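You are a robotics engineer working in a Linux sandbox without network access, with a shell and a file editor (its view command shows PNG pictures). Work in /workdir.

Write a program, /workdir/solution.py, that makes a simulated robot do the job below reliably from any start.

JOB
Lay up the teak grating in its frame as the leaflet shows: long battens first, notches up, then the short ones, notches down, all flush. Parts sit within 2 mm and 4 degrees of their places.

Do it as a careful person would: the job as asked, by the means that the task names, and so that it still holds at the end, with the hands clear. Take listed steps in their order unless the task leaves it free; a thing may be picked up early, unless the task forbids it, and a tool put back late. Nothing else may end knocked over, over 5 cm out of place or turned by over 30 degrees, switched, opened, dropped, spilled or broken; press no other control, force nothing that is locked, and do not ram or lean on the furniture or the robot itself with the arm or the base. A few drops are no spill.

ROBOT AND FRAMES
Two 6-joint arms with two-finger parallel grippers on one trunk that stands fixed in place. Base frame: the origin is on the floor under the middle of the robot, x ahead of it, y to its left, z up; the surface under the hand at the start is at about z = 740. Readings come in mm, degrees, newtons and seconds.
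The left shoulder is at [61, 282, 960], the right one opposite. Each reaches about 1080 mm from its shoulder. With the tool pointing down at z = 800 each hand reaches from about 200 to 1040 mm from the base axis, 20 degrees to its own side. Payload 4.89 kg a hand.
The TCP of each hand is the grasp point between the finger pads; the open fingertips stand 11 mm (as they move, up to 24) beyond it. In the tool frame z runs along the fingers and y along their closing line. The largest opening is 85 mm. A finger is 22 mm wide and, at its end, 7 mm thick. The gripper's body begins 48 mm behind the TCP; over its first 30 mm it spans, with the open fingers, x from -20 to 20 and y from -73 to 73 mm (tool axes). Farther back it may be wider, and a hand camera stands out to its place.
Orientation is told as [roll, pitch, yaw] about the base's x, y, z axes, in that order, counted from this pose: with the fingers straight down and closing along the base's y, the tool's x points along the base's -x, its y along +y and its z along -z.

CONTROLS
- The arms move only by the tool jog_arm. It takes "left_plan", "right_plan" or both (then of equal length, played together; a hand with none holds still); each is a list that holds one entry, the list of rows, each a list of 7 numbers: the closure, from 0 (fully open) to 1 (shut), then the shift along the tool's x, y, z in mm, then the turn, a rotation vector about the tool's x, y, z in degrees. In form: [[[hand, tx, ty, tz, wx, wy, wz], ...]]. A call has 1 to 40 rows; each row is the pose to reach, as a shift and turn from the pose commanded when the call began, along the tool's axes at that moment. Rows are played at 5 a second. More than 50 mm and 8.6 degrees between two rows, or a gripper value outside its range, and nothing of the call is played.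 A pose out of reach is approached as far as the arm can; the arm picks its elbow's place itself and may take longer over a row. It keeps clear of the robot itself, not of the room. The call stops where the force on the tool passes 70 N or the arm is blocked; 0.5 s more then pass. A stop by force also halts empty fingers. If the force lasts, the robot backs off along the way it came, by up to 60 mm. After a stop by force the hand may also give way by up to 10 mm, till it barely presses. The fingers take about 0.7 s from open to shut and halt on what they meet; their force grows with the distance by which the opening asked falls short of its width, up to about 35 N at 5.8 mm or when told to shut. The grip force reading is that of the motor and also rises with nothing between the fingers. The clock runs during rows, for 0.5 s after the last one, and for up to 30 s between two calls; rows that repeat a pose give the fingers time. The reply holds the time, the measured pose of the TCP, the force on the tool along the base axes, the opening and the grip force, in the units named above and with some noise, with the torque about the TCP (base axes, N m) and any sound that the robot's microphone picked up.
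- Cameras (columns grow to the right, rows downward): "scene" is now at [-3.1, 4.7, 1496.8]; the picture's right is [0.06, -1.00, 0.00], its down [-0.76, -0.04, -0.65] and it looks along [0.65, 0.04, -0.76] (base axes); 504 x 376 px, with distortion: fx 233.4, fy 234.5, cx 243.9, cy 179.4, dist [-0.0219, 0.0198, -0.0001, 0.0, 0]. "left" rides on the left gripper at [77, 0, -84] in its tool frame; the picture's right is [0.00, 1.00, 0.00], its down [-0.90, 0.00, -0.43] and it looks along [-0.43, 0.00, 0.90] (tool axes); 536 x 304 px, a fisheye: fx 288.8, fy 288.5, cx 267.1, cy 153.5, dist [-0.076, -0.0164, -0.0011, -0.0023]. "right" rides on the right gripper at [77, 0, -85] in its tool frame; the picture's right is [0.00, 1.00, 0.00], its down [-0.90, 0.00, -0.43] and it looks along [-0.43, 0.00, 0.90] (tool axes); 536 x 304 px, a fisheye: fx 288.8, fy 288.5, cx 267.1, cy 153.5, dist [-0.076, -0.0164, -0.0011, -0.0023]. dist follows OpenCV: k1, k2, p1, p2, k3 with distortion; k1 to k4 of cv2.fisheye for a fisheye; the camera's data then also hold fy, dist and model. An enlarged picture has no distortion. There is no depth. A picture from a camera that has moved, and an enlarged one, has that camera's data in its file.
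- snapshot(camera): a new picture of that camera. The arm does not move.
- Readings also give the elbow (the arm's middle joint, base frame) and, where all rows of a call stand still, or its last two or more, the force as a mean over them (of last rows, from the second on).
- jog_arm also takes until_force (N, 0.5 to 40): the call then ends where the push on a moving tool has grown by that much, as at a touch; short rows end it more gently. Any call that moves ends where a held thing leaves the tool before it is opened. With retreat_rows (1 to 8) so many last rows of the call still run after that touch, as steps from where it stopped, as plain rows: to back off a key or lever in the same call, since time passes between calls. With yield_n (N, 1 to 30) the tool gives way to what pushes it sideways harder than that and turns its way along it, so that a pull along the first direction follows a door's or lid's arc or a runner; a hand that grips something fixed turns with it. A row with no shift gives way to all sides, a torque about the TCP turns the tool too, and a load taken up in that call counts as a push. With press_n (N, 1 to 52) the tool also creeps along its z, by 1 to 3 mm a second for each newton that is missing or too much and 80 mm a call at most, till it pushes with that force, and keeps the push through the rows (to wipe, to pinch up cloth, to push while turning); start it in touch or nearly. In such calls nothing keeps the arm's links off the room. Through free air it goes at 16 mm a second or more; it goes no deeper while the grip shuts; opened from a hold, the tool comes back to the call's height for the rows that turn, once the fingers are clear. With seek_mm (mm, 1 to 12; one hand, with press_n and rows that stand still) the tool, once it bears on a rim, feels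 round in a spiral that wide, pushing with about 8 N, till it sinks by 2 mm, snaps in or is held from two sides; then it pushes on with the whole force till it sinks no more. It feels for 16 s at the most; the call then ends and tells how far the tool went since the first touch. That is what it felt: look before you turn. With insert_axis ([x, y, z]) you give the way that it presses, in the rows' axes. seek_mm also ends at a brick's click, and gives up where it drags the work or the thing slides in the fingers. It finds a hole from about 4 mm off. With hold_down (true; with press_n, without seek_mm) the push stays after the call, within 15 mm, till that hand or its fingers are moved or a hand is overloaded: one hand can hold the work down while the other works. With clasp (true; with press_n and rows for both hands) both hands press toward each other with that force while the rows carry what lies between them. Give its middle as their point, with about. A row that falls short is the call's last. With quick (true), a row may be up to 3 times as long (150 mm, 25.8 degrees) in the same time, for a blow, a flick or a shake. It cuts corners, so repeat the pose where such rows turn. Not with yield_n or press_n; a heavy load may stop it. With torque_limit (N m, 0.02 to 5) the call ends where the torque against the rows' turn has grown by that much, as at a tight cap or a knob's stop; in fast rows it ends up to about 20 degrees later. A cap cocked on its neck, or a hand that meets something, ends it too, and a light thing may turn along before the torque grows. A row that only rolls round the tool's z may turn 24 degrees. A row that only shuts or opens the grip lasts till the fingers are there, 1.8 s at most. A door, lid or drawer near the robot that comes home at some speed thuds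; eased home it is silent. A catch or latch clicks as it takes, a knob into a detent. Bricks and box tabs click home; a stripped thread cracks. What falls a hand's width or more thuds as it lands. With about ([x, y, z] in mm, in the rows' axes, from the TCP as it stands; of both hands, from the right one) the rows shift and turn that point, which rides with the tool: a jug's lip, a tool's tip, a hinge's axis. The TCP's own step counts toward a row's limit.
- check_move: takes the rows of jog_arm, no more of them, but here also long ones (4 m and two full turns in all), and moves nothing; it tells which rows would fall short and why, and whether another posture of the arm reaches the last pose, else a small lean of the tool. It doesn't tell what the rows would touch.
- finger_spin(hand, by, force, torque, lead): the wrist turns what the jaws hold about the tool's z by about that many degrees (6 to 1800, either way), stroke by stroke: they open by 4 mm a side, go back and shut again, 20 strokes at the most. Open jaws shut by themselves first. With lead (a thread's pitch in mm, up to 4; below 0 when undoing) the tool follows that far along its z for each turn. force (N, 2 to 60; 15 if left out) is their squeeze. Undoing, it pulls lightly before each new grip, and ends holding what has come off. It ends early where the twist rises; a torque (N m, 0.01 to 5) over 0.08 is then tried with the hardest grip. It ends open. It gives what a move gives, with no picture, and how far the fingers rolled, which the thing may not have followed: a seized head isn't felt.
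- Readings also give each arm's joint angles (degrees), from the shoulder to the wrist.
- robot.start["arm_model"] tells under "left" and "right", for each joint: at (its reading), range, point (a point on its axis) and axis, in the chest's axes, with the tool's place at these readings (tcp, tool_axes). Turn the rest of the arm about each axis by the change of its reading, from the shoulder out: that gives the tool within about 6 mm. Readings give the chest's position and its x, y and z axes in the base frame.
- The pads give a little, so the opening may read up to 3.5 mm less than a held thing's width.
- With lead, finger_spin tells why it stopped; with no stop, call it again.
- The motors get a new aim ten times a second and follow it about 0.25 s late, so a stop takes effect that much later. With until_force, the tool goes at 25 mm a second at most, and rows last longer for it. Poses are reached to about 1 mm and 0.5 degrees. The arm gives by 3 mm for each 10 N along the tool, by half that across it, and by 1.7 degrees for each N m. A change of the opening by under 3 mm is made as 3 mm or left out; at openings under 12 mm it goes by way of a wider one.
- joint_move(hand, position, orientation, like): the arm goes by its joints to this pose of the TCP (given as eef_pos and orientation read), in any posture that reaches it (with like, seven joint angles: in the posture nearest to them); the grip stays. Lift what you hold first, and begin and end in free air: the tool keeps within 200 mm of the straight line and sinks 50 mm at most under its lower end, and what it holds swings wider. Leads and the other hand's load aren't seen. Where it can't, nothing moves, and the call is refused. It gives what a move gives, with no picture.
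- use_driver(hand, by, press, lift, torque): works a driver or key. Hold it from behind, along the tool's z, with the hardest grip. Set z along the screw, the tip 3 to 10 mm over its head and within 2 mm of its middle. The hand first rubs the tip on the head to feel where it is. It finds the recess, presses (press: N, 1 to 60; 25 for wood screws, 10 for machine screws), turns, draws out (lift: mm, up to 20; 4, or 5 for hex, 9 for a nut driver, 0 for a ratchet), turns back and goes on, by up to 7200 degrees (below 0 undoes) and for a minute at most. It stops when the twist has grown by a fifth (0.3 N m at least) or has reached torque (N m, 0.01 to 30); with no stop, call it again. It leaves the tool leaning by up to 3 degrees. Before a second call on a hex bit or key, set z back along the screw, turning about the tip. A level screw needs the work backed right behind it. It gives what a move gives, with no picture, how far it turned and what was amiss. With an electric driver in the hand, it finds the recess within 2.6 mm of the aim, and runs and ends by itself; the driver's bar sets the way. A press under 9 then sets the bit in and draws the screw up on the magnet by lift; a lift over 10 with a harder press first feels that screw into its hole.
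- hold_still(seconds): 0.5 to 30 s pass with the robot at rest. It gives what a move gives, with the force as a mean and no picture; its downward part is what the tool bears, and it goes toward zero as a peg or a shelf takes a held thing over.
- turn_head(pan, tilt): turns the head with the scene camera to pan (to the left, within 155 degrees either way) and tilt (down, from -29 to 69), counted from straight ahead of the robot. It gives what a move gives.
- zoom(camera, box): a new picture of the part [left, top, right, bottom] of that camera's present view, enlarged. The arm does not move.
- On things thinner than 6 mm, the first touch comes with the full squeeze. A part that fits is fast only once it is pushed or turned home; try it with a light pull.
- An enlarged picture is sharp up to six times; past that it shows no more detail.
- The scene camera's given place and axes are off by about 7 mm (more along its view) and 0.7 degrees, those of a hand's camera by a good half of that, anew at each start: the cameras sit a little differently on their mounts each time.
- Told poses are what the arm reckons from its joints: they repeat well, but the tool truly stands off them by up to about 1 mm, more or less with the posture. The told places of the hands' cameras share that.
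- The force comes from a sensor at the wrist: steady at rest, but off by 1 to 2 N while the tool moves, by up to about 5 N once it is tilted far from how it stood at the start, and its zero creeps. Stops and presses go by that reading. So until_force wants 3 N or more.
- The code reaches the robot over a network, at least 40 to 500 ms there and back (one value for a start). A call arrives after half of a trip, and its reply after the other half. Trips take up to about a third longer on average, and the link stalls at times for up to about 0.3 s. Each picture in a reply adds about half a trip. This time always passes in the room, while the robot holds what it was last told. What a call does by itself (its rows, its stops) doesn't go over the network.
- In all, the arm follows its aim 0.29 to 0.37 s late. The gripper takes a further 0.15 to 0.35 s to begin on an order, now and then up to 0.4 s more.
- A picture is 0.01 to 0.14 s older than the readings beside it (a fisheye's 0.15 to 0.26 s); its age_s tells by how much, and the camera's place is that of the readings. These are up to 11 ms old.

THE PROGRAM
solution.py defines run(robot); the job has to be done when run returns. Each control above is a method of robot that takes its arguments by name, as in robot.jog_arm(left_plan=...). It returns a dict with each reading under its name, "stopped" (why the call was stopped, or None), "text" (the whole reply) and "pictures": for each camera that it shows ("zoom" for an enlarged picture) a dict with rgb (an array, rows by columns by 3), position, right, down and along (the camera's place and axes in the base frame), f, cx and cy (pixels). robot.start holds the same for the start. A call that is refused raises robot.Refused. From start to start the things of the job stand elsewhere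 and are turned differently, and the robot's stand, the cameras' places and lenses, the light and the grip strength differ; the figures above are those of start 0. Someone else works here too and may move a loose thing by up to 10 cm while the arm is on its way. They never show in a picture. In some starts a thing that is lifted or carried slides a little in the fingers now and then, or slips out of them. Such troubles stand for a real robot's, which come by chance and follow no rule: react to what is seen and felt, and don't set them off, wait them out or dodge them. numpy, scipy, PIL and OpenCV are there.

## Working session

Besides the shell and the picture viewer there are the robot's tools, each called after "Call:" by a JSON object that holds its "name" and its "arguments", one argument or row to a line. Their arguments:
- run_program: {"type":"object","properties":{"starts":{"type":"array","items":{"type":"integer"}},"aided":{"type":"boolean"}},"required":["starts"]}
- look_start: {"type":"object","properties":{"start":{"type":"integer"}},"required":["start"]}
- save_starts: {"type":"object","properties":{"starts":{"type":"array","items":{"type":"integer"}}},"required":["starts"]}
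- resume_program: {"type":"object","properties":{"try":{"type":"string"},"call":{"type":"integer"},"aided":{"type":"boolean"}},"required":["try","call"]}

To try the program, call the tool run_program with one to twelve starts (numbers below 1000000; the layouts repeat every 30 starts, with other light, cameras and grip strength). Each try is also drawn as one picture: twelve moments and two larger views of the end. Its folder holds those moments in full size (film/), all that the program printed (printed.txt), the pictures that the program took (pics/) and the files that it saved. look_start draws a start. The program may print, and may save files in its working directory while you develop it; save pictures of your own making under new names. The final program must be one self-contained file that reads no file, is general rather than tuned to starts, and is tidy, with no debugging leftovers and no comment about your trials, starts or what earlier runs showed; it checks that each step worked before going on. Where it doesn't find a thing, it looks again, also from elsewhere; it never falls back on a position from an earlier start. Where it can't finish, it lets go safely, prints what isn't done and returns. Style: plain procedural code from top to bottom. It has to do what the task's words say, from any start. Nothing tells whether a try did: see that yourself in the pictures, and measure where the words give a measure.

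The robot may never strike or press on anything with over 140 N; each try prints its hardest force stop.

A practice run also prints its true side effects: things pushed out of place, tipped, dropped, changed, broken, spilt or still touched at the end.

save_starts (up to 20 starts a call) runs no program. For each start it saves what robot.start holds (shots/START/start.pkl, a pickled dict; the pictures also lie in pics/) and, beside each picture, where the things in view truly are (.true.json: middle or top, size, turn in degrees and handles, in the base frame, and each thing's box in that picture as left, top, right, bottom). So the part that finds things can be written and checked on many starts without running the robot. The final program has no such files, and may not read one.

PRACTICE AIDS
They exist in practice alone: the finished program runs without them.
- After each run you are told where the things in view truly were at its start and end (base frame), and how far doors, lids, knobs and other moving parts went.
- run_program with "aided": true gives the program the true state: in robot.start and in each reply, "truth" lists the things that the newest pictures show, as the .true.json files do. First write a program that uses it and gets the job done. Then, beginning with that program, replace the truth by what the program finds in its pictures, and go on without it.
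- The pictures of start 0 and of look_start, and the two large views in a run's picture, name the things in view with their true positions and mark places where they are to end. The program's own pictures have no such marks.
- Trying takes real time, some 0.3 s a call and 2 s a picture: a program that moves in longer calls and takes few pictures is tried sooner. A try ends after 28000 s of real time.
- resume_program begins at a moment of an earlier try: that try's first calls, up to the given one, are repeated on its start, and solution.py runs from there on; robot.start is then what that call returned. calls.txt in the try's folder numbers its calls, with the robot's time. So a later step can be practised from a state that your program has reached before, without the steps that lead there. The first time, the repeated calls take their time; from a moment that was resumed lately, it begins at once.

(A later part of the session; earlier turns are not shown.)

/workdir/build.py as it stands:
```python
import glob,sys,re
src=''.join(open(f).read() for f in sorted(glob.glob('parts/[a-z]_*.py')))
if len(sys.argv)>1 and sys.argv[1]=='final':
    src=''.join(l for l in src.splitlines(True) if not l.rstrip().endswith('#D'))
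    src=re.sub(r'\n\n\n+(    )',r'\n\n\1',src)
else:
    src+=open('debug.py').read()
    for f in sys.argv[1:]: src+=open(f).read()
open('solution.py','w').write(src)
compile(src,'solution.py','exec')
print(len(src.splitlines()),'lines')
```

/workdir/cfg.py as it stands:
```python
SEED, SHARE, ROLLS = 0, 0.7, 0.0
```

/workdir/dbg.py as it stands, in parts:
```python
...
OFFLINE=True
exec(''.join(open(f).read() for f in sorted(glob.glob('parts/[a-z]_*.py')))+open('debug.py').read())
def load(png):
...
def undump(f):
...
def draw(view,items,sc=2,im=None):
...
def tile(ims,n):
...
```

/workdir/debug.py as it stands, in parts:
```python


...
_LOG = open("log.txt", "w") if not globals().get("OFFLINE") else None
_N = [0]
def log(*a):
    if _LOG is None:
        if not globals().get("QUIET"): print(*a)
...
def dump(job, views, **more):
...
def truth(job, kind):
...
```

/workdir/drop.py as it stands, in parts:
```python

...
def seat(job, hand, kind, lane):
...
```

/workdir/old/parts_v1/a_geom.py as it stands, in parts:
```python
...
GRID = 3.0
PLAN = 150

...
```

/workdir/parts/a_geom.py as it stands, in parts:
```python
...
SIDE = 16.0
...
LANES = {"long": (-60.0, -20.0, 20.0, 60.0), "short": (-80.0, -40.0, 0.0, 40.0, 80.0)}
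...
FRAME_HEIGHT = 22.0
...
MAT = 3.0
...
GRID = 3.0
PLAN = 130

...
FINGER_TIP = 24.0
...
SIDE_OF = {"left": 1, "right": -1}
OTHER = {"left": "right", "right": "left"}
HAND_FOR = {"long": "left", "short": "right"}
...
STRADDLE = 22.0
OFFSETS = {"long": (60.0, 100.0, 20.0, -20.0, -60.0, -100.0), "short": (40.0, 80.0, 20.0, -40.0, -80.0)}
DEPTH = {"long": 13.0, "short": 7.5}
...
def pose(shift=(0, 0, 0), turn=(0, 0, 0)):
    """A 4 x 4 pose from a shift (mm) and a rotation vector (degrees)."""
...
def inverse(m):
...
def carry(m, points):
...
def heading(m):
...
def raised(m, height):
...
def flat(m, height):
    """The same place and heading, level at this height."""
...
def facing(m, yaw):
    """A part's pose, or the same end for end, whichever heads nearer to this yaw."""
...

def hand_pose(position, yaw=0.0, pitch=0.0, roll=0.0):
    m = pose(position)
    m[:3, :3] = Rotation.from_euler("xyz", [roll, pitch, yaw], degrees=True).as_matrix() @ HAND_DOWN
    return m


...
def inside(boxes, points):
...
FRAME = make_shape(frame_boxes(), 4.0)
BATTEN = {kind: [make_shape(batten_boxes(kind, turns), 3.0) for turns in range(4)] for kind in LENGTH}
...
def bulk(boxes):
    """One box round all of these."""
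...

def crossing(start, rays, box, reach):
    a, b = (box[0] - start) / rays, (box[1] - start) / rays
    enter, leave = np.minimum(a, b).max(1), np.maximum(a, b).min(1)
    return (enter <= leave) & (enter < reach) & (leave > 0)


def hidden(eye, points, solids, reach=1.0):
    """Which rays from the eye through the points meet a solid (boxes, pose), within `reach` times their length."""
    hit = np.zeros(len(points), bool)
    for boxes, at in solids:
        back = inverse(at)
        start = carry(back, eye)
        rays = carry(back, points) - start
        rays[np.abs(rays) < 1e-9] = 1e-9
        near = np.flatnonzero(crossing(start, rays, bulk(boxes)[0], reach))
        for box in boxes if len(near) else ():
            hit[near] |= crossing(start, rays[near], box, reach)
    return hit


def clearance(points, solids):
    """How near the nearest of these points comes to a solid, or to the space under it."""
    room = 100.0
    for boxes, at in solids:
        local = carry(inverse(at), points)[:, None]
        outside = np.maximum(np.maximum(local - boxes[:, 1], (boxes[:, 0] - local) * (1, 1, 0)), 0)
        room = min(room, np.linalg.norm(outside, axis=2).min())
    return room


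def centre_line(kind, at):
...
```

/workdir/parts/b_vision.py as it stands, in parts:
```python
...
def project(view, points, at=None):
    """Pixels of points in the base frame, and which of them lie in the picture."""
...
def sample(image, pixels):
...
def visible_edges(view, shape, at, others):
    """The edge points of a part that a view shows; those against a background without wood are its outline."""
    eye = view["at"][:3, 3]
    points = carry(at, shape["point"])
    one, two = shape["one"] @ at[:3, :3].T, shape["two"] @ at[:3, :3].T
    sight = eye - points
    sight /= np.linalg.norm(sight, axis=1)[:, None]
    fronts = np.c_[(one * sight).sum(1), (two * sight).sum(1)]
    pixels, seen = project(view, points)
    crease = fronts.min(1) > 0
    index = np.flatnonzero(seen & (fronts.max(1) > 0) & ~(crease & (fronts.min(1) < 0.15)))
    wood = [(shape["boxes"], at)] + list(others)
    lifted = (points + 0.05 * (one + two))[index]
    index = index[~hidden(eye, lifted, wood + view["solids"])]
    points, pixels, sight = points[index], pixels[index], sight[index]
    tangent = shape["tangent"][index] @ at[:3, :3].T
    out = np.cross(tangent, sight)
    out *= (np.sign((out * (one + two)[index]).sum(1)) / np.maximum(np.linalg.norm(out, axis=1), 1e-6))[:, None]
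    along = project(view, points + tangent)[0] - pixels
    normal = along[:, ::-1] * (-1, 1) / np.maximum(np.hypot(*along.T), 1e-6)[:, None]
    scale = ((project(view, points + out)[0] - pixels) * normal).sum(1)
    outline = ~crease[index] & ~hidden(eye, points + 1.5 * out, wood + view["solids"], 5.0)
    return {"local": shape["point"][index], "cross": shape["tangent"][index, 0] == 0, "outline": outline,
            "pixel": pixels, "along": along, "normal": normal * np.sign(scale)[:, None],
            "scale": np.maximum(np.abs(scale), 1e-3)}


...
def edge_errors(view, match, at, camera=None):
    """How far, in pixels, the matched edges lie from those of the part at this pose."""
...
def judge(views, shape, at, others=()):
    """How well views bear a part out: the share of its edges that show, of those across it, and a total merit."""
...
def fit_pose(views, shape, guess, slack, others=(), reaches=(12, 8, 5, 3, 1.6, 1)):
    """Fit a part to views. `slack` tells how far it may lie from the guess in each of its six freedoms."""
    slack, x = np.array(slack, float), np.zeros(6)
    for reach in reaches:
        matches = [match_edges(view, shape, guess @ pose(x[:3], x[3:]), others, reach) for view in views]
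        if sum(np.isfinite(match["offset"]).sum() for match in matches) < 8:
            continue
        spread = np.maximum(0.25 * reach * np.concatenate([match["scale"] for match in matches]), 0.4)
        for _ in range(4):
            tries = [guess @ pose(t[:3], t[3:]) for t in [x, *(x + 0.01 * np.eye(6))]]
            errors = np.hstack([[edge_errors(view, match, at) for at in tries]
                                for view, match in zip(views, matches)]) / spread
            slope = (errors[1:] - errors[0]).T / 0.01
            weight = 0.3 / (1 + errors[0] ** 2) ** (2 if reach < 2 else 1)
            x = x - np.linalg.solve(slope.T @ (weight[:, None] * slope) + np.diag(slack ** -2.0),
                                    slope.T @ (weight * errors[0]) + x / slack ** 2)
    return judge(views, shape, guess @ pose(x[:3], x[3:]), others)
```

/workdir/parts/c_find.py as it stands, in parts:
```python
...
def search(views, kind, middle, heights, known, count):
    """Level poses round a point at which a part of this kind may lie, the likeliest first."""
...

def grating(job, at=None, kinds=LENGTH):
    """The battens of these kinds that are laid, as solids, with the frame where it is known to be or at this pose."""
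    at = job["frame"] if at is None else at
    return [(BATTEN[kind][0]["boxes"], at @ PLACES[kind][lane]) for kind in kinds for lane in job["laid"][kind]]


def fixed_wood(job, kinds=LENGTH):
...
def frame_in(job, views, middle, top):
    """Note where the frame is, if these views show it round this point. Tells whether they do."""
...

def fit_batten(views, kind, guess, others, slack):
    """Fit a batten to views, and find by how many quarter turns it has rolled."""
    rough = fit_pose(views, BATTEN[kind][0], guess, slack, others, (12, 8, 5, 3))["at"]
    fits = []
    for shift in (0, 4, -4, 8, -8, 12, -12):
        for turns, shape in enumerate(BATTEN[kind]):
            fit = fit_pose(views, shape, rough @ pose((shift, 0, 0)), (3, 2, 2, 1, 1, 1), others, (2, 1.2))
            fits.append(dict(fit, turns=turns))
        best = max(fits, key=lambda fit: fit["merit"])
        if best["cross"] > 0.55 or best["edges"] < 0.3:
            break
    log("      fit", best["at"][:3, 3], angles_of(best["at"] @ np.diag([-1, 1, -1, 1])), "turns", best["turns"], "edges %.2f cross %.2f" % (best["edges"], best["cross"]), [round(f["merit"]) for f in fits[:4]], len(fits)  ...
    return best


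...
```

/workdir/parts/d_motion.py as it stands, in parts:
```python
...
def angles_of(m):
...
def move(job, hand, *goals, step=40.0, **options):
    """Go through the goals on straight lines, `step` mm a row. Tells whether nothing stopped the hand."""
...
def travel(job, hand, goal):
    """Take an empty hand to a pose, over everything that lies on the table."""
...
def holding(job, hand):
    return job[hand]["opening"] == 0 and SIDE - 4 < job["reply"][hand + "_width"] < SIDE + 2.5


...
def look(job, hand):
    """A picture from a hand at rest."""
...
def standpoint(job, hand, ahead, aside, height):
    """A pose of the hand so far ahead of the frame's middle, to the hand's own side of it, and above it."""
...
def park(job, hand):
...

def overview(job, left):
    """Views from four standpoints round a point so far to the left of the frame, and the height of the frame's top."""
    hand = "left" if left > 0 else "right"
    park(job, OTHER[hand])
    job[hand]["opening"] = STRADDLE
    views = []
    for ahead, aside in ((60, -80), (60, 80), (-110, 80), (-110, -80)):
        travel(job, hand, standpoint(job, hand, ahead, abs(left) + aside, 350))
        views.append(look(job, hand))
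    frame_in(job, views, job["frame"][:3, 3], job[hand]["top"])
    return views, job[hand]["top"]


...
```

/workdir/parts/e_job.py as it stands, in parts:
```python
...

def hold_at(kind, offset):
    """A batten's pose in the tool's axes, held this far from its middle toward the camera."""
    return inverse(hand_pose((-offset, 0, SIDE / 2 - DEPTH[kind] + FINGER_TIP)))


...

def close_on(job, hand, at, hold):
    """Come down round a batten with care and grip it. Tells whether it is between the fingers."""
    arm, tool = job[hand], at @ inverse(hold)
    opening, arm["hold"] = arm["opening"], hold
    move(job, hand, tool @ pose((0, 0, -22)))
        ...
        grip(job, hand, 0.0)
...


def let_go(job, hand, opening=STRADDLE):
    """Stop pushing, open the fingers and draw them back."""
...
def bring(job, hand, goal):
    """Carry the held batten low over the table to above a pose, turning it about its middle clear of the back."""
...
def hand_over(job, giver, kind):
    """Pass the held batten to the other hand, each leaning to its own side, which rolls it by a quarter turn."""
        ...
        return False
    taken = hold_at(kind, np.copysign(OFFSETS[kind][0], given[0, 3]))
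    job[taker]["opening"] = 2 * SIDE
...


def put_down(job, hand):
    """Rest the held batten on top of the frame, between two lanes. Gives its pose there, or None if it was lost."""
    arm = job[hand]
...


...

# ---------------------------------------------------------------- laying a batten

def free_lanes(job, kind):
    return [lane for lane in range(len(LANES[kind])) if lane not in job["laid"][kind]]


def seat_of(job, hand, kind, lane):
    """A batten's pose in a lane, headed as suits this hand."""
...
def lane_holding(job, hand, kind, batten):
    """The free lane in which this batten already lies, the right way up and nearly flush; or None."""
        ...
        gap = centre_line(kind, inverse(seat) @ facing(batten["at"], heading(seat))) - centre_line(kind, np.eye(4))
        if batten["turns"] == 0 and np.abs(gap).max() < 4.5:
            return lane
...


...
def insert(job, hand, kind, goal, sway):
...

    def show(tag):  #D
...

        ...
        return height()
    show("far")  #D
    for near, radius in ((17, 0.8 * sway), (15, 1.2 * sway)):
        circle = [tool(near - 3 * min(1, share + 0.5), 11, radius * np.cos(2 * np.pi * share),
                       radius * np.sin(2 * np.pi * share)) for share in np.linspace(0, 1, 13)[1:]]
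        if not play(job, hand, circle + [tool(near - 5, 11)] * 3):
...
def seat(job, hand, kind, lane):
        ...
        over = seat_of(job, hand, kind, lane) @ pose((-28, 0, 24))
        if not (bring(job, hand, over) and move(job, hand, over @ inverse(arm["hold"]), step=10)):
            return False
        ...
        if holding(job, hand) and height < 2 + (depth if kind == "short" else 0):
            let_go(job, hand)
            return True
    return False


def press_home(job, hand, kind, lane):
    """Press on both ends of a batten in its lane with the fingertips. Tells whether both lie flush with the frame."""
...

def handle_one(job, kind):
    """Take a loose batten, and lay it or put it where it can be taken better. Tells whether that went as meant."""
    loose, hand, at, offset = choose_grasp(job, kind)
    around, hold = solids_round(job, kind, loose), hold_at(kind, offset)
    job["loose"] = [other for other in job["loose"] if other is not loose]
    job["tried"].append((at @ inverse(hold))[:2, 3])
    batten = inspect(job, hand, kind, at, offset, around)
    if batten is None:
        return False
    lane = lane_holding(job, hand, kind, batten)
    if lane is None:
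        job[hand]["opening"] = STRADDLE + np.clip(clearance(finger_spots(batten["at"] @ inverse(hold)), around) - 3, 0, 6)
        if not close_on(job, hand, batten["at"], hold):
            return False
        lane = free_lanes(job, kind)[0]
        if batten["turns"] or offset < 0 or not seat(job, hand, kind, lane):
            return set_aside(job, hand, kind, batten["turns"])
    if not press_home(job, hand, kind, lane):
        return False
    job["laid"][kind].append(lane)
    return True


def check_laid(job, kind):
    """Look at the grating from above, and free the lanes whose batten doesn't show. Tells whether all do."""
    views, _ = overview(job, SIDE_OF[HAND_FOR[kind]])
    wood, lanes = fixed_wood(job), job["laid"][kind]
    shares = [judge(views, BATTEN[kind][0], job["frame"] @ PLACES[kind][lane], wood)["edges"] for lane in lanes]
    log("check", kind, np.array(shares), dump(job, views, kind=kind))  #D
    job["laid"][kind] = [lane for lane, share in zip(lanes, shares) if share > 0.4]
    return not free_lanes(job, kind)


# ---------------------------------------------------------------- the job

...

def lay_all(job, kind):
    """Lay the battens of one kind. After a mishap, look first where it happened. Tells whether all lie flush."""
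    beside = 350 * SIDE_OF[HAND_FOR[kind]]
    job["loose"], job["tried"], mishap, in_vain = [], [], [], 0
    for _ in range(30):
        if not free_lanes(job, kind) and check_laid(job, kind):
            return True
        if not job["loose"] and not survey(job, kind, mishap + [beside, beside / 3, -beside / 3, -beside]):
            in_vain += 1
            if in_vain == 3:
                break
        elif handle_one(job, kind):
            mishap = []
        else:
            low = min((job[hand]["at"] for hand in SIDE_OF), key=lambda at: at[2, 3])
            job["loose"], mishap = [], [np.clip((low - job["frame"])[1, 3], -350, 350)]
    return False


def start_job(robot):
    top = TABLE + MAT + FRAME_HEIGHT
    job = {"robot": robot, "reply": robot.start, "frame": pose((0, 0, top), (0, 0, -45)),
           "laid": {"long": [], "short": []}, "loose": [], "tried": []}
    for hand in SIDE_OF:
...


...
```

View /workdir/view/m.png

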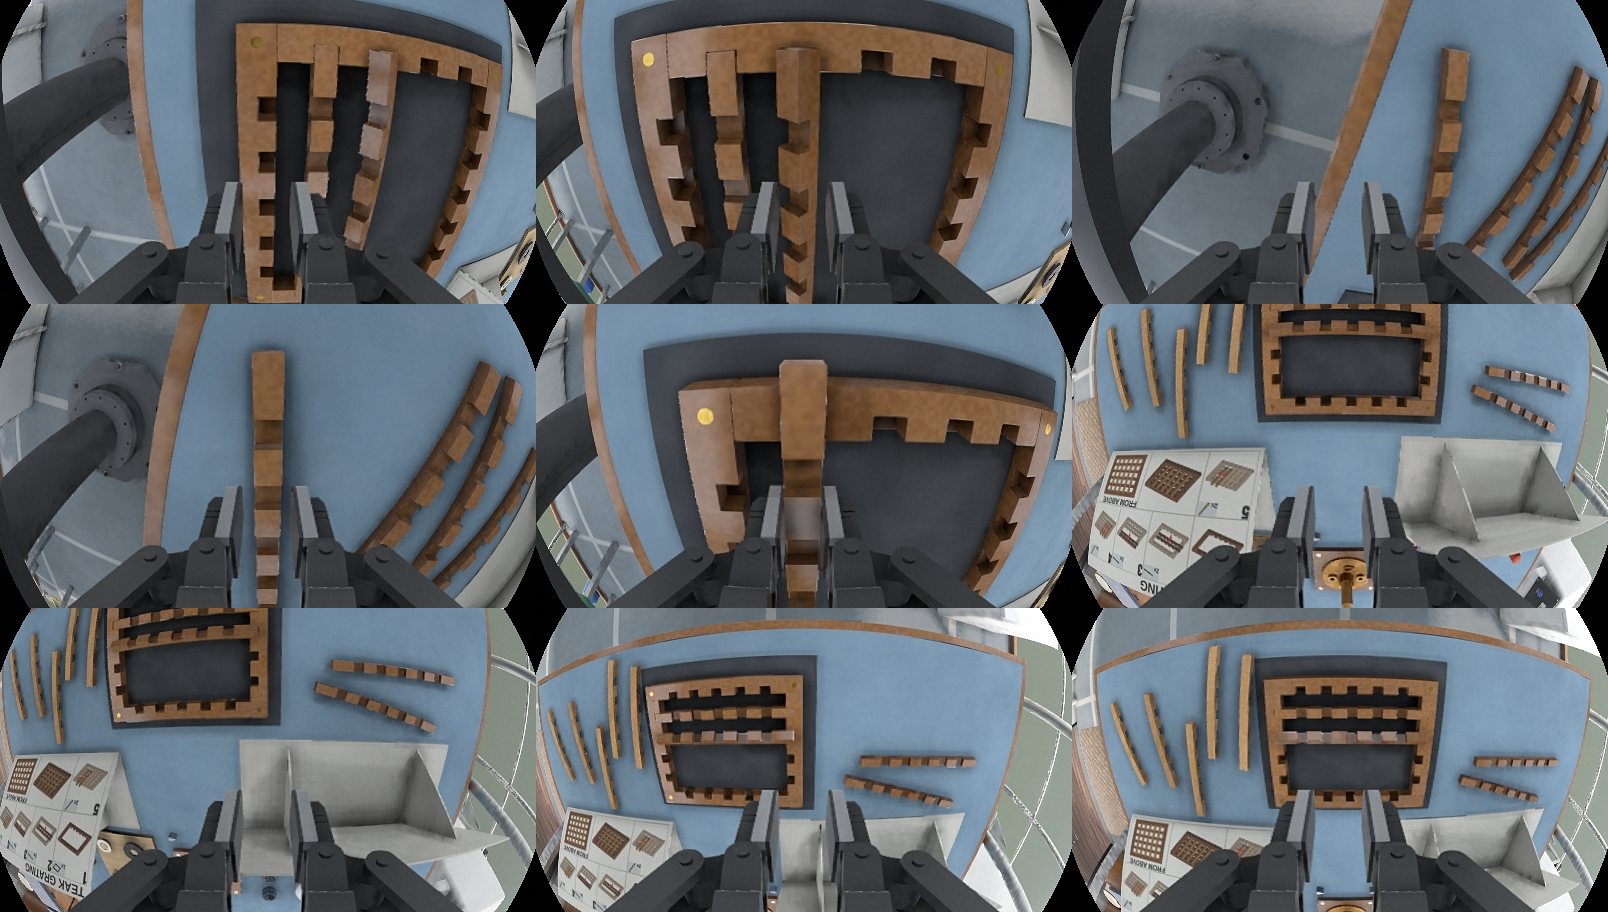

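```bash
cd /workdir && python - <<'E'
def edit(f, *pairs):
    s=open(f).read()
    for a,b in pairs:
        assert s.count(a)==1,(f,a,s.count(a))
        s=s.replace(a,b)
    open(f,'w').write(s)
def between(f,a,b,new):
    s=open(f).read(); i=s.index(a); j=s.index(b,i) if b else len(s)
    open(f,'w').write(s[:i]+new+s[j:])
open('ed.py','w').write('''def edit(f, *pairs):
    s=open(f).read()
    for a,b in pairs:
        assert s.count(a)==1,(f,a,s.count(a))
        s=s.replace(a,b)
    open(f,'w').write(s)
def between(f,a,b,new):
    s=open(f).read(); i=s.index(a); j=s.index(b,i) if b else len(s)
    open(f,'w').write(s[:i]+new+s[j:])
A,B,C,D,E=('parts/'+n+'.py' for n in ('a_geom','b_vision','c_find','d_motion','e_job'))
''')
A,B,C,D,E=('parts/'+n+'.py' for n in ('a_geom','b_vision','c_find','d_motion','e_job'))
edit(A,('PLAN = 130','PLAN = 150'),
('''def hand_pose(''','''def unrolled(m):
    """A bar's pose without its roll about its own length, and that roll."""
    roll = Rotation.from_matrix(m[:3, :3]).as_euler("xyz", degrees=True)[0]
    return m @ pose(turn=(-roll, 0, 0)), roll


def hand_pose('''))
edit(B,('''    index = np.flatnonzero(seen & (fronts.max(1) > 0) & ~(crease & (fronts.min(1) < 0.15)))
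''','''    index = np.flatnonzero(seen & (fronts.max(1) > 0) & (np.hypot(*fronts.T) > 0.35) & ~(crease & (fronts.min(1) < 0.15)))
'''),
('''    return {"local": shape["point"][index], "cross": shape["tangent"][index, 0] == 0, "outline": outline,
''','''    lengthwise = project(view, points + at[:3, 0])[0] - pixels
    cross = np.abs((lengthwise * normal).sum(1)) > 0.7 * np.hypot(*lengthwise.T)
    return {"local": shape["point"][index], "cross": cross, "outline": outline,
'''))
between(C,'def fit_batten',None,'''def fit_batten(views, kind, guess, others, table):
    """Fit a batten to views; it may have rolled by quarter turns, or be wedged askew. Gives None if none fits."""
    best = {"merit": -np.inf, "edges": 0, "cross": 0}
    for wedged in (0, 45):
        rough = fit_pose(views, BATTEN[kind][0], guess @ pose(turn=(wedged, 0, 0)), (8, 6, 6, 5, 3, 3), others, (12, 8, 5, 3))
        if rough["at"][2, 3] < table or rough["edges"] < 0.2:
            continue
        for shift in (0, 4, -4, 8, -8, 12, -12):
            fits = [dict(fit_pose(views, shape, rough["at"] @ pose((shift, 0, 0)), (3, 2, 2, 5, 1, 1), others, (2, 1.2)),
                         turns=turns) for turns, shape in enumerate(BATTEN[kind])]
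            best = max([best] + fits, key=lambda fit: fit["merit"])
            log("         ", wedged, shift, [(round(f["merit"]), "%.2f %.2f" % (f["edges"], f["cross"])) for f in fits]) if VERBOSE else 0  #D
            if max(fit["cross"] for fit in fits) > 0.6:
                break
        if best["edges"] > 0.75 and best["cross"] > 0.6:
            break
    if "at" in best: log("      fit", best["at"][:3, 3], angles_of(best["at"] @ np.diag([-1, 1, -1, 1])), "turns", best["turns"], "edges %.2f cross %.2f" % (best["edges"], best["cross"]))  #D
    if best["edges"] < 0.45 or best["cross"] < 0.25 or centre_line(kind, best["at"])[:, 2].min() < table + 3:
        return None
    at, roll = unrolled(best["at"])
    return {"at": at, "turns": best["turns"], "askew": abs(roll) > 12, "sure": best["edges"] > 0.55 and best["cross"] > 0.4}


def solids_round(job, kind, batten=None):
    """All known wood but this batten."""
    return fixed_wood(job) + [(bulk(BATTEN[kind][0]["boxes"]), other["at"]) for other in job["loose"] if other is not batten]


def note_battens(job, views, kind, middle, table):
    """Add to the loose battens those that these views show round a point, however they lie."""
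    known = {"dark": fixed_wood(job, ["long"]), "pale": grating(job, kinds=["short"])}
    missing = len(free_lanes(job, kind))
    for guess in search(views, kind, middle, table + SIDE / 2 + np.array([0, 13, 25]), known, missing + 4):
        others = solids_round(job, kind)
        batten = fit_batten(views, kind, guess, others, table) if len(job["loose"]) < missing else None
        if batten is not None:
            line = centre_line(kind, batten["at"])
            if max(inside(boxes, carry(inverse(at), line)).mean() for boxes, at in others) < 0.4:
                job["loose"].append(batten)
''')
edit(C,('def grating(','''def free_lanes(job, kind):
    return [lane for lane in range(len(LANES[kind])) if lane not in job["laid"][kind]]


def grating('''))
between(D,'def overview',None,'''def overview(job, hand, shift=0):
    """Four views of the frame and of the table on this hand's side of it. Also notes where the frame is."""
    park(job, OTHER[hand])
    job[hand]["opening"] = STRADDLE
    views = []
    for ahead, aside in ((60, 70), (-110, 70), (-110, 370), (60, 370)):
        travel(job, hand, standpoint(job, hand, ahead - shift / 2, aside - shift, 350 - shift))
        views.append(look(job, hand))
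    frame_in(job, views, job["frame"][:3, 3], job[hand]["top"])
    return views


def table_height(job, hand):
    return job[hand]["top"] - FRAME_HEIGHT - MAT


def survey(job, kind, shift=0):
    """Find the loose battens of this kind, on the other side of the frame too if some are missing."""
    job["loose"] = []
    for hand in (HAND_FOR[kind], OTHER[HAND_FOR[kind]]):
        if len(job["loose"]) < len(free_lanes(job, kind)):
            views = overview(job, hand, shift)
            middle = standpoint(job, hand, 0, 210, 0)[:3, 3]
            log("survey", kind, hand, dump(job, views, kind=kind, middle=middle, top=job[hand]["top"]))  #D
            note_battens(job, views, kind, middle, table_height(job, hand))
            log("   found", len(job["loose"]), "of", len(LANES[kind]) - len(job["laid"][kind]), truth(job, kind))  #D
''')
between(E,'def hold_at','def close_on','''def hold_at(offset, depth):
    """A batten's pose in the tool's axes, held this far from its middle toward the camera, and this deep."""
    return inverse(hand_pose((-offset, 0, SIDE / 2 - depth + FINGER_TIP)))


def hold_for(kind, batten, offset):
    """The hold for a batten as it lies. One that stands on an edge is taken below its widest part."""
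    return hold_at(offset, max(DEPTH.values()) if batten["askew"] else DEPTH[kind])


def finger_spots(tool):
    """Points where the tips of the open fingers come down."""
    return carry(tool, np.array([(x, side * (STRADDLE / 2 + y), FINGER_TIP)
                                 for x in (-11, 0, 11) for y in (1, 4, 8) for side in (-1, 1)]))


def on_frame(job, kind, batten):
    """Whether a batten lies on, in or against the frame."""
    return clearance(centre_line(kind, batten["at"]) - (0, 0, 100), [(FRAME["boxes"], job["frame"])]) < SIDE / 2


def can_right(hand, turns):
    """Whether a batten rolled by so many quarter turns gets nearer to upright when this hand passes it on."""
    return turns != 0 and (turns - SIDE_OF[hand]) % 4 != 2


def choose_grasp(job, kind):
    """The best grasp of a loose batten, as (batten, hand, its pose headed away from the camera, offset).

    Battens that lie on the frame or on others come first, then the nearest, so that little is carried over others.
    """
    options = []
    for batten in job["loose"]:
        around, line = solids_round(job, kind, batten), centre_line(kind, batten["at"])
        away = (batten["at"] - job["frame"])[:3, 3]
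        tries = [spot for spot in job["tried"] if np.hypot(*(line[:, :2] - spot).T).min() < 12]
        order = np.hypot(*away[:2]) / 12 - 2 * away[2] - 70 * on_frame(job, kind, batten) + 5 * len(tries) ** 2
        for hand, sign, (rank, offset) in product(SIDE_OF, (1, -1), enumerate(OFFSETS[kind])):
            at, turns = batten["at"] @ pose(turn=(0, 0, 90 - 90 * sign)), sign * batten["turns"] % 4
            if SIDE_OF[hand] * away[1] < -130 or abs(heading(at)) > 125:
                continue
            tool = at @ inverse(hold_for(kind, batten, offset))
            room = clearance(finger_spots(tool), around)
            wrong_way = turns != 0 and not can_right(hand, turns) and not batten["askew"]
            cost = (order + 8 * rank + 5 * max(0, 5 - room) + 50 * (room < 1) + 30 * wrong_way
                    + 12 * sum(np.hypot(*(tool[:2, 3] - spot)) < 12 for spot in tries)
                    + abs(heading(at) + 30 * SIDE_OF[hand]) / 40 + 5 * (hand != HAND_FOR[kind]))
            options.append((cost, batten, hand, at, offset))
    return min(options, key=lambda option: option[0])[1:]


def inspect(job, hand, kind, at, hold, around):
    """Look at a batten from the side and from just above its grasp. Gives it, or None if it can't be taken there."""
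    park(job, OTHER[hand])
    job[hand]["opening"] = STRADDLE
    views = []
    for aside, height in ((np.copysign(80, at[1, 0]), 85), (0, 45)):
        travel(job, hand, raised(flat(at, at[2, 3]) @ pose((0, aside, 0)) @ inverse(hold), height))
        views.append(look(job, hand))
    log(kind, hand, round(job["reply"]["time"]), "inspect", at[:3, 3], round(heading(at), 1), "offset", round(-hold[0, 3]), dump(job, views, kind=kind, at=at, around=around, hold=hold, top=job[hand]["top"]))  #D
    batten = fit_batten(views, kind, at, around, table_height(job, hand))
    if batten is None:
        return None
    lying = flat(batten["at"], table_height(job, hand) + SIDE / 2)
    batten["on_table"] = np.abs(centre_line(kind, batten["at"]) - centre_line(kind, lying)).max() < 3
    if batten["on_table"]:
        batten["at"] = lying
    spots, eye = finger_spots(batten["at"] @ inverse(hold)), views[-1]["at"][:3, 3]
    pixels, seen = project(views[-1], spots)
    itself = (bulk(BATTEN[kind][0]["boxes"]) * (1, 1.6, 1), batten["at"])
    seen &= ~hidden(eye, spots, views[-1]["solids"] + around + [itself], 1.5)
    if (seen & (sample(views[-1]["wood"], pixels) > 0.5)).sum() > 2: log("      blocked")  #D
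    return batten if (seen & (sample(views[-1]["wood"], pixels) > 0.5)).sum() < 3 else None


''')
edit(E,('hold_at(kind, np.copysign(OFFSETS[kind][0], given[0, 3]))','hold_at(np.copysign(OFFSETS[kind][0], given[0, 3]), max(DEPTH.values()))'),
('''def free_lanes(job, kind):
    return [lane for lane in range(len(LANES[kind])) if lane not in job["laid"][kind]]


''',''),
('if batten["turns"] == 0 and np.abs(gap)','if batten["turns"] == 0 and not batten["askew"] and np.abs(gap)'),
('''    show("far")  #D
''','''    show("far")  #D
    if job["reply"][hand + "_wrist_force"][2] > 10:
        return height()
'''),
('move(job, hand, over @ inverse(arm["hold"]), step=10))','move(job, hand, over @ inverse(arm["hold"]), step=5, until_force=6))'),
('''            let_go(job, hand)
            return True
    return False
''','''            let_go(job, hand)
            return True
        if height > SIDE + 2:
            break
    return False
'''),
('views, _ = overview(job, SIDE_OF[HAND_FOR[kind]])','views = overview(job, HAND_FOR[kind])[:2]'),
('"loose": [], "tried": []}','"loose": [], "tried": [], "vacated": []}'),
('put_down(job, hand)\n        park','put_down(job, hand, rest_on_frame(job))\n        park'))
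between(E,'def put_down','# ---------------------------------------------------------------- laying','''def put_down(job, hand, rest):
    """Lower the held batten at this pose till it rests, and let go. Gives where it lies, or None if it was lost."""
    arm, rest = job[hand], facing(rest, -45 * SIDE_OF[hand])
    if bring(job, hand, rest):
        move(job, hand, flat(rest, table_height(job, hand)) @ inverse(arm["hold"]), step=4, until_force=5)
    at = arm["at"] @ arm["hold"] if holding(job, hand) else None
    let_go(job, hand, 2 * SIDE)
    return at


def rest_on_frame(job):
    """A pose on top of the frame, between two lanes, that both hands reach."""
    return job["frame"] @ pose((20, 0, SIDE / 2), (0, 0, 90))


def rest_on_table(job, hand, kind):
    """The nearest pose on this hand's side from which a batten was taken and that is clear; else one on the frame."""
    around = solids_round(job, kind)
    free = [at for at in job["vacated"]
            if SIDE_OF[hand] * (at - job["frame"])[1, 3] > 0 and clearance(centre_line(kind, at), around) > SIDE + 6]
    return min(free, key=lambda at: np.linalg.norm((at - job["frame"])[:2, 3]), default=rest_on_frame(job))


def set_aside(job, hand, kind, turns):
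    """Put down a batten that can't be laid as it is held, rolled toward upright if need be. Tells if that worked."""
    if can_right(hand, turns) and hand_over(job, hand, kind):
        hand, turns = OTHER[hand], (turns - SIDE_OF[hand]) % 4
    crowded = any(on_frame(job, kind, other) for other in job["loose"])
    at = put_down(job, hand, rest_on_frame(job) if turns and not crowded else rest_on_table(job, hand, kind))
    log("  set aside", hand, turns, at if at is None else at[:3, 3])  #D
    if at is not None:
        job["loose"].append({"at": flat(at, at[2, 3]), "turns": turns, "askew": False})
    return at is not None


''')
between(E,'def handle_one','def check_laid','''def handle_one(job, kind):
    """Take a loose batten, and lay it or put it where it can be taken better. Tells whether that went as meant."""
    loose, hand, at, offset = choose_grasp(job, kind)
    job["loose"] = [other for other in job["loose"] if other is not loose]
    around, hold = solids_round(job, kind), hold_for(kind, loose, offset)
    job["tried"].append((at @ inverse(hold))[:2, 3])
    batten = inspect(job, hand, kind, at, hold, around)
    if batten is None:
        return False
    lane = lane_holding(job, hand, kind, batten)
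    if lane is None:
        hold = hold_for(kind, batten, offset)
        room = clearance(finger_spots(batten["at"] @ inverse(hold)), around)
        job[hand]["opening"] = STRADDLE + (8 if batten["askew"] else np.clip(room - 3, 0, 6))
        if not close_on(job, hand, batten["at"], hold):
            return False
        if batten["on_table"]:
            job["vacated"].append(batten["at"])
        crowded = sum(on_frame(job, kind, other) for other in job["loose"]) and on_frame(job, kind, batten)
        if batten["askew"] or not batten["sure"]:
            return set_aside(job, hand, kind, 0)
        if batten["turns"] or offset < 0 or crowded:
            return set_aside(job, hand, kind, batten["turns"])
        lane = free_lanes(job, kind)[0]
        if not seat(job, hand, kind, lane):
            set_aside(job, hand, kind, 0)
            return False
    if not press_home(job, hand, kind, lane):
        return False
    job["laid"][kind].append(lane)
    return True


''')
between(E,'def lay_all','def start_job','''def lay_all(job, kind):
    """Lay the battens of one kind, looking for the loose ones anew after any mishap. Tells whether all lie flush."""
    job["loose"], job["tried"] = [], []
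    for _ in range(25):
        if not free_lanes(job, kind) and check_laid(job, kind):
            return True
        for shift in (0, 50, 100):
            if not job["loose"]:
                survey(job, kind, shift)
        if not job["loose"]:
            break
        if not handle_one(job, kind):
            job["loose"] = []
    return False


''')
edit(D,('SIDE - 4 < job["reply"][hand + "_width"] < SIDE + 2.5','SIDE - 4 < job["reply"][hand + "_width"] < 1.5 * SIDE'))
edit('debug.py',('_N = [0]\n','_N = [0]\nVERBOSE = False\n'))
E
cat > t8.py <<'E'
exec(open('dbg.py').read())
import os
VERBOSE=bool(os.environ.get('V'))
ims=[]
run=sys.argv[1]
for f in sys.argv[2:]:
    d=undump(f'runs/{run}/{f}.pkl'); kind=d['kind']; table=d.get('top',765)-25
    job={'frame':d['frame'],'laid':d['laid'],'loose':[]}
    t0=time.time()
    tr=[] if not d['truth'] else [(*np.round(x["centre"]).astype(int).tolist(), round(x["yaw"]), x["tilt"]) for x in (d['truth']['things'] if isinstance(d['truth'],dict) else d['truth']) if x["name"].startswith(kind)]
    print('==',f,kind,tr)
    if 'middle' in d:
        note_battens(job,d['views'],kind,d['middle'],table); found=job['loose']; others=fixed_wood(job)
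    elif 'around' in d:
        b=fit_batten(d['views'],kind,d['at'],d['around'],table); found=[b] if b else []; others=d['around']
    else: continue
    print('  ->',len(found),round(time.time()-t0,1),'s')
    for v in d['views']:
        ims.append(draw(v,[(BATTEN[kind][b['turns']],b['at'],others) for b in found],sc=int(os.environ.get('S',1))))
cv2.imwrite('view/m.png',tile(ims,int(os.environ.get('N',4))))
E
V=1 python t8.py 010_start61 d006 d008 d002 d023; python t8.py 010_start61 d005 d009 d024
```

```text
== d006 long [(551, 0, 757, -90, 0), (591, 0, 767, -90, 44), (641, 364, 748, -90, 0), (710, 334, 748, -104, 0)]
          0 0 [(52, '0.43 0.16'), (41, '0.42 0.15'), (60, '0.48 0.08'), (28, '0.39 0.06')]
          0 4 [(60, '0.45 0.12'), (51, '0.44 0.12'), (80, '0.54 0.11'), (38, '0.41 0.05')]
          0 -4 [(42, '0.41 0.18'), (58, '0.44 0.34'), (73, '0.50 0.70'), (35, '0.40 0.24')]
          45 0 [(350, '0.91 0.89'), (221, '0.75 0.75'), (158, '0.62 0.31'), (181, '0.64 0.56')]
      fit [590.96  -1.11 767.02] [ 44.28  -0.29 -90.05] turns 0 edges 0.91 cross 0.89
  -> 1 0.7 s
== d008 long [(551, 0, 757, -90, 0), (591, 0, 767, -90, 44), (641, 364, 748, -90, 0), (710, 334, 748, -104, 0)]
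          0 0 [(46, '0.42 0.09'), (31, '0.40 0.10'), (76, '0.52 0.33'), (38, '0.41 0.07')]
          0 4 [(53, '0.44 0.12'), (37, '0.41 0.05'), (80, '0.54 0.33'), (60, '0.46 0.16')]
          0 -4 [(38, '0.41 0.16'), (19, '0.37 0.05'), (66, '0.49 0.35'), (38, '0.41 0.15')]
          0 8 [(62, '0.46 0.27'), (58, '0.46 0.26'), (98, '0.58 0.59'), (74, '0.49 0.31')]
          0 -8 [(48, '0.42 0.25'), (36, '0.41 0.28'), (67, '0.49 0.55'), (52, '0.43 0.27')]
          0 12 [(61, '0.46 0.22'), (28, '0.39 0.07'), (97, '0.59 0.00'), (60, '0.46 0.12')]
          0 -12 [(16, '0.36 0.11'), (-3, '0.33 0.04'), (42, '0.43 0.04'), (21, '0.37 0.07')]
          45 0 [(84, '0.47 0.09'), (117, '0.55 0.08'), (152, '0.60 0.09'), (184, '0.63 0.17')]
          45 4 [(72, '0.45 0.10'), (102, '0.52 0.03'), (118, '0.55 0.06'), (132, '0.55 0.13')]
          45 -4 [(184, '0.63 0.60'), (161, '0.63 0.38'), (245, '0.77 0.88'), (345, '0.88 0.86')]
      fit [591.24  -0.24 766.67] [45.84  0.19 90.19] turns 3 edges 0.88 cross 0.86
  -> 1 1.5 s
== d002 long [(492, 303, 748, -73, 0), (583, 356, 748, -99, 0), (641, 364, 748, -90, 0), (710, 334, 748, -104, 0)]
          0 0 [(296, '0.89 0.77'), (203, '0.72 0.49'), (168, '0.74 0.46'), (213, '0.77 0.51')]
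      fit [492.3  303.68 748.25] [  1.09   0.59 -72.6 ] turns 0 edges 0.89 cross 0.77
  -> 1 0.1 s
== d023 long [(551, -1, 757, -90, 0), (591, -2, 767, -90, 46), (641, 364, 748, -90, 0), (612, -22, 784, 0, 5)]
          0 0 [(106, '0.60 0.36'), (94, '0.59 0.36'), (109, '0.66 0.39'), (96, '0.58 0.38')]
          0 4 [(114, '0.64 0.25'), (104, '0.63 0.31'), (118, '0.70 0.36'), (100, '0.59 0.31')]
          0 -4 [(82, '0.54 0.21'), (84, '0.56 0.25'), (89, '0.59 0.21'), (75, '0.52 0.22')]
          0 8 [(192, '0.86 0.86'), (159, '0.80 0.77'), (143, '0.79 0.73'), (140, '0.71 0.70')]
      fit [612.68 -22.3  783.93] [-0.39  5.43 -0.01] turns 0 edges 0.86 cross 0.86
  -> 1 0.5 s
== d005 long [(551, 0, 757, -90, 0), (591, 0, 767, -90, 44), (641, 364, 748, -90, 0), (710, 334, 748, -104, 0)]
      peak 0.83 [641.13 359.6  748.  ] 90
      peak 0.7 [710.64 334.7  748.  ] 76
      peak 0.6 [593.13  14.6  773.  ] 90
      peak 0.53 [407.13 -45.4  761.  ] 90
      peak 0.51 [407.53 130.54 748.  ] 92
      peak 0.46 [407.44 243.82 761.  ] 88
      peak 0.43 [ 407.42 -272.49  748.  ] 88
      fit [641.45 363.97 746.41] [-0.45 -0.09 90.16] turns 0 edges 0.93 cross 0.93
      fit [710.11 334.13 746.64] [-4.15 -0.06 75.64] turns 0 edges 0.89 cross 0.93
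      fit [590.5   -0.85 766.53] [44.66  0.11 90.09] turns 3 edges 0.86 cross 0.87
  -> 3 7.0 s
== d009 long [(551, 0, 757, -90, 0), (591, 0, 767, -90, 44), (641, 364, 748, -90, 0), (710, 334, 748, -104, 0)]
      peak 0.64 [595.54 -12.5  772.5 ] 90
      peak 0.54 [406.54 -54.5  747.5 ] 90
      peak 0.52 [406.54  74.5  747.5 ] 90
      peak 0.34 [ 406.61 -398.59  760.5 ] 88
      peak 0.3 [406.54 194.5  747.5 ] 90
      peak 0.29 [ 409.54 -174.5   772.5 ] 90
      peak 0.25 [ 529.92 -246.09  747.5 ] 172
      fit [590.51  -2.2  766.29] [44.28 -0.12 90.06] turns 3 edges 0.66 cross 0.50
      fit [407.29 -51.15 740.57] [-1.51 -0.07 90.02] turns 2 edges 0.77 cross 0.05
      fit [407.2   83.37 741.95] [-1.79  1.66 89.97] turns 0 edges 0.67 cross 0.15
      fit [ 407.79 -409.88  746.66] [ 3.78  0.34 90.11] turns 2 edges 0.94 cross 0.13
      fit [407.25 204.27 740.74] [-1.4  -0.18 90.01] turns 0 edges 0.71 cross 0.16
      fit [ 412.09 -165.18  766.09] [66.35  0.51 90.14] turns 1 edges 0.56 cross 0.04
      fit [ 511.66 -241.41  746.68] [  3.46  -0.48 172.04] turns 2 edges 0.83 cross 0.56
  -> 2 17.3 s
== d024 long [(551, -1, 757, -90, 0), (591, -2, 767, -90, 46), (641, 364, 748, -90, 0), (612, -22, 784, 0, 5)]
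      peak 0.61 [596.77 -17.1  772.5 ] 90
      peak 0.57 [614.77 -23.1  772.5 ] 0
      peak 0.53 [407.77 -29.1  747.5 ] 90
      peak 0.52 [407.77  81.9  772.5 ] 90
      peak 0.31 [ 407.77 -368.1   747.5 ] 90
      peak 0.3 [407.77 216.9  772.5 ] 90
      peak 0.3 [ 405.98 -147.36  747.5 ] 92
      fit [591.03  -2.69 766.81] [43.18 -0.22 90.16] turns 3 edges 0.71 cross 0.71
      fit [611.37 -23.14 783.05] [-1.43  4.79  0.07] turns 0 edges 0.73 cross 0.88
      fit [407.16 -36.84 739.91] [-1.12  0.41 90.1 ] turns 0 edges 0.67 cross 0.08
      fit [412.54  86.63 770.61] [63.14  0.05 89.98] turns 1 edges 0.55 cross 0.05
      fit [ 407.55 -381.84  741.64] [-0.08 -0.71 90.03] turns 2 edges 0.87 cross 0.10
      fit [408.15 229.19 763.26] [-3.75  1.52 90.  ] turns 0 edges 0.44 cross 0.20
      fit [ 407.4  -146.34  739.25] [-0.69  0.07 90.09] turns 2 edges 0.86 cross 0.00
  -> 2 16.4 s
```

```bash
cd /workdir && python - <<'E'
exec(open('ed.py').read())
edit(C,('''        if rough["at"][2, 3] < table or rough["edges"] < 0.2:
            continue
''','''        if rough["at"][2, 3] < table + 3:
            break
'''),
('''            if max(fit["cross"] for fit in fits) > 0.6:
                break
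        if best["edges"] > 0.75 and best["cross"] > 0.6:
            break
''','''            if min(best["edges"], best["cross"]) > 0.72:
                break
        if min(best["edges"], best["cross"]) > 0.72:
            break
'''),
('''    at, roll = unrolled(best["at"])
''','''    at, roll = unrolled(best["at"])
    for end in centre_line(kind, at)[[[0, 1], [-2, -1]]]:
        if (np.concatenate([wood_at(view, end) for view in views]) < 0.5).sum() > len(views) / 2:
            return None
'''),
('def fit_batten(','''def wood_at(view, points, solids=()):
    """How much like wood a view shows these points, leaving out those unseen or in line with these solids."""
    pixels, seen = project(view, points)
    seen &= ~hidden(view["at"][:3, 3], points, view["solids"] + list(solids), 1.5)
    return sample(view["wood"], pixels)[seen]


def fit_batten('''))
between(E,'    spots, eye = finger_spots','def close_on','''    itself = (bulk(BATTEN[kind][0]["boxes"]) * (1, 1.6, 1), batten["at"])
    in_the_way = (wood_at(views[-1], finger_spots(batten["at"] @ inverse(hold)), around + [itself]) > 0.5).sum()
    if in_the_way > 2: log("      blocked")  #D
    return batten if in_the_way < 3 else None


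''')
E
python -m cProfile -s tottime t8.py 010_start61 d005 d009 d024 | head -60 | cut -c1-150 | grep -v peak
```

```text
== d005 long [(551, 0, 757, -90, 0), (591, 0, 767, -90, 44), (641, 364, 748, -90, 0), (710, 334, 748, -104, 0)]
      fit [641.45 363.97 746.41] [-0.45 -0.09 90.16] turns 0 edges 0.93 cross 0.93
      fit [710.11 334.13 746.64] [-4.15 -0.06 75.64] turns 0 edges 0.89 cross 0.93
      fit [590.5   -0.85 766.53] [44.66  0.11 90.09] turns 3 edges 0.86 cross 0.87
  -> 3 7.6 s
== d009 long [(551, 0, 757, -90, 0), (591, 0, 767, -90, 44), (641, 364, 748, -90, 0), (710, 334, 748, -104, 0)]
      fit [590.35  -1.03 766.8 ] [44.52  0.06 90.02] turns 3 edges 0.73 cross 0.76
      fit [ 407.79 -409.88  746.66] [ 3.78  0.34 90.11] turns 2 edges 0.94 cross 0.13
      fit [ 412.09 -165.18  766.09] [66.35  0.51 90.14] turns 1 edges 0.56 cross 0.04
      fit [ 511.66 -241.41  746.68] [  3.46  -0.48 172.04] turns 2 edges 0.83 cross 0.56
  -> 1 14.9 s
== d024 long [(551, -1, 757, -90, 0), (591, -2, 767, -90, 46), (641, 364, 748, -90, 0), (612, -22, 784, 0, 5)]
      fit [591.03  -2.69 766.81] [43.18 -0.22 90.16] turns 3 edges 0.71 cross 0.71
      fit [611.37 -23.14 783.05] [-1.43  4.79  0.07] turns 0 edges 0.73 cross 0.88
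      fit [412.54  86.63 770.61] [63.14  0.05 89.98] turns 1 edges 0.55 cross 0.05
      fit [408.15 229.19 763.26] [-3.75  1.52 90.  ] turns 0 edges 0.44 cross 0.20
  -> 2 12.0 s
         14820149 function calls (14803229 primitive calls) in 35.638 seconds

   Ordered by: internal time

   ncalls  tottime  percall  cumtime  percall filename:lineno(function)
   996172    9.328    0.000    9.328    0.000 {method 'reduce' of 'numpy.ufunc' objects}
   137420    4.880    0.000    7.631    0.000 <string>:246(project)
   258470    2.709    0.000    8.055    0.000 <string>:176(crossing)
     5996    1.816    0.000   19.796    0.003 <string>:300(match_edges)
   379964    1.643    0.000    1.643    0.000 <string>:60(carry)
    12156    1.421    0.000   11.283    0.001 <string>:182(hidden)
     9152    1.017    0.000    1.017    0.000 {remap}
   199824    0.840    0.000    1.887    0.000 _linalg.py:557(inv)
     1620    0.804    0.000    0.804    0.000 {warpAffine}
     5996    0.744    0.000   12.434    0.002 <string>:271(visible_edges)
   113344    0.654    0.000    1.395    0.000 _type_check_impl.py:373(nan_to_num)
     9024    0.479    0.000    0.479    0.000 {built-in method scipy.ndimage._nd_image.correlate1d}
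    23604    0.463    0.000    0.552    0.000 numeric.py:1219(roll)
    36104    0.368    0.000    0.446    0.000 <string>:43(pose)
      481    0.363    0.001   29.248    0.061 <string>:341(fit_pose)
   113344    0.361    0.000    8.538    0.000 <string>:326(edge_errors)
     3240    0.355    0.000    0.355    0.000 {blur}
```

```bash
cd /workdir && python - <<'E'
exec(open('ed.py').read())
between(A,'def crossing','def clearance','''def crossing(start, rays, box, reach):
    a, b = (box - start)[:, :, None] / rays
    enter, leave = np.minimum(a, b).max(0), np.maximum(a, b).min(0)
    return (enter <= leave) & (enter < reach) & (leave > 0)


def hidden(eye, points, solids, reach=1.0):
    """Which rays from the eye through the points meet a solid (boxes, pose), within `reach` times their length."""
    hit = np.zeros(len(points), bool)
    for boxes, at in solids:
        start, rays = (eye - at[:3, 3]) @ at[:3, :3], at[:3, :3].T @ (points - eye).T + 1e-9
        near = np.flatnonzero(crossing(start, rays, bulk(boxes)[0], reach))
        rays = rays.take(near, 1)
        for box in boxes if len(near) else ():
            hit[near] |= crossing(start, rays, box, reach)
    return hit


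''')
between(B,'        for _ in range(4):\n            tries','    return judge(views, shape, guess','''        tries = [guess @ pose(t[:3], t[3:]) for t in [x, *(x + 0.01 * np.eye(6))]]
        errors = np.hstack([[edge_errors(view, match, at) for at in tries] for view, match in zip(views, matches)]) / spread
        slope, error = (errors[1:] - errors[0]).T / 0.01, errors[0]
        for _ in range(6):
            weight = 0.3 / (1 + error ** 2) ** (2 if reach < 2 else 1)
            step = np.linalg.solve(slope.T @ (weight[:, None] * slope) + np.diag(slack ** -2.0),
                                   slope.T @ (weight * error) + x / slack ** 2)
            x, error = x - step, error - slope @ step
''')
E
python -m cProfile -s tottime t8.py 010_start61 d005 d009 d024 | head -56 | cut -c1-150 | grep -v peak
```

```text
== d005 long [(551, 0, 757, -90, 0), (591, 0, 767, -90, 44), (641, 364, 748, -90, 0), (710, 334, 748, -104, 0)]
      fit [641.45 363.95 746.44] [-0.4  -0.07 90.16] turns 0 edges 0.93 cross 0.93
      fit [710.11 334.13 746.64] [-4.16 -0.06 75.64] turns 0 edges 0.89 cross 0.93
      fit [590.5   -0.88 766.52] [44.59  0.1  90.09] turns 3 edges 0.86 cross 0.87
  -> 3 4.5 s
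== d009 long [(551, 0, 757, -90, 0), (591, 0, 767, -90, 44), (641, 364, 748, -90, 0), (710, 334, 748, -104, 0)]
      fit [590.42  -1.17 766.73] [44.67 -0.01 90.03] turns 3 edges 0.73 cross 0.76
      fit [ 407.93 -403.27  751.95] [-1.11  0.89 90.13] turns 2 edges 0.88 cross 0.07
      fit [ 411.9  -165.69  762.98] [66.89  0.92 90.16] turns 1 edges 0.56 cross 0.06
      fit [ 511.67 -241.41  746.67] [  3.38  -0.49 172.04] turns 2 edges 0.83 cross 0.57
  -> 1 8.3 s
== d024 long [(551, -1, 757, -90, 0), (591, -2, 767, -90, 46), (641, 364, 748, -90, 0), (612, -22, 784, 0, 5)]
      fit [591.05  -2.67 766.78] [43.15 -0.19 90.15] turns 3 edges 0.71 cross 0.71
      fit [611.37 -23.14 783.12] [-1.53  4.78  0.09] turns 0 edges 0.73 cross 0.88
      fit [412.17  87.96 764.49] [64.25 -1.16 89.95] turns 1 edges 0.56 cross 0.03
      fit [412.31 210.18 765.18] [63.64 -1.05 89.95] turns 1 edges 0.54 cross 0.03
  -> 2 7.3 s
         8506984 function calls (8490065 primitive calls) in 20.999 seconds

   Ordered by: internal time

   ncalls  tottime  percall  cumtime  percall filename:lineno(function)
   806208    4.154    0.000    4.154    0.000 {method 'reduce' of 'numpy.ufunc' objects}
   250820    2.146    0.000    3.003    0.000 <string>:176(crossing)
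    51580    2.028    0.000    3.216    0.000 <string>:244(project)
     5900    1.730    0.000   14.513    0.002 <string>:298(match_edges)
     8960    0.952    0.000    0.952    0.000 {remap}
    11964    0.930    0.000    4.596    0.000 <string>:182(hidden)
     1620    0.849    0.001    0.849    0.001 {warpAffine}
     5900    0.684    0.000    7.691    0.001 <string>:269(visible_edges)
     8832    0.465    0.000    0.465    0.000 {built-in method scipy.ndimage._nd_image.correlate1d}
    85412    0.430    0.000    0.430    0.000 <string>:60(carry)
    23412    0.407    0.000    0.486    0.000 numeric.py:1219(roll)
     3240    0.336    0.000    0.336    0.000 {blur}
    52404    0.252    0.000    0.562    0.000 _linalg.py:557(inv)
```

```bash
cd /workdir && cat >> drop.py <<'E'


_handle_one = handle_one
def handle_one(job, kind):
    if job["reply"]["time"] > CAP:
        raise job["robot"].Refused("time cap")
    return _handle_one(job, kind)
E
echo 'SEED, SHARE, ROLLS, CAP = 0, 0.7, 0.4, 1500' > cfg.py; python build.py drop.py cfg.py
cat > show.sh <<'E'
#!/bin/bash
# condensed log
grep -vE "peak|far  |near  |press  |wiggle|frame_in|calibration|mount|changed by as much" runs/$1/log.txt | cut -c1-${2:-175}
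E
chmod +x show.sh
```

```text
1105 lines
```

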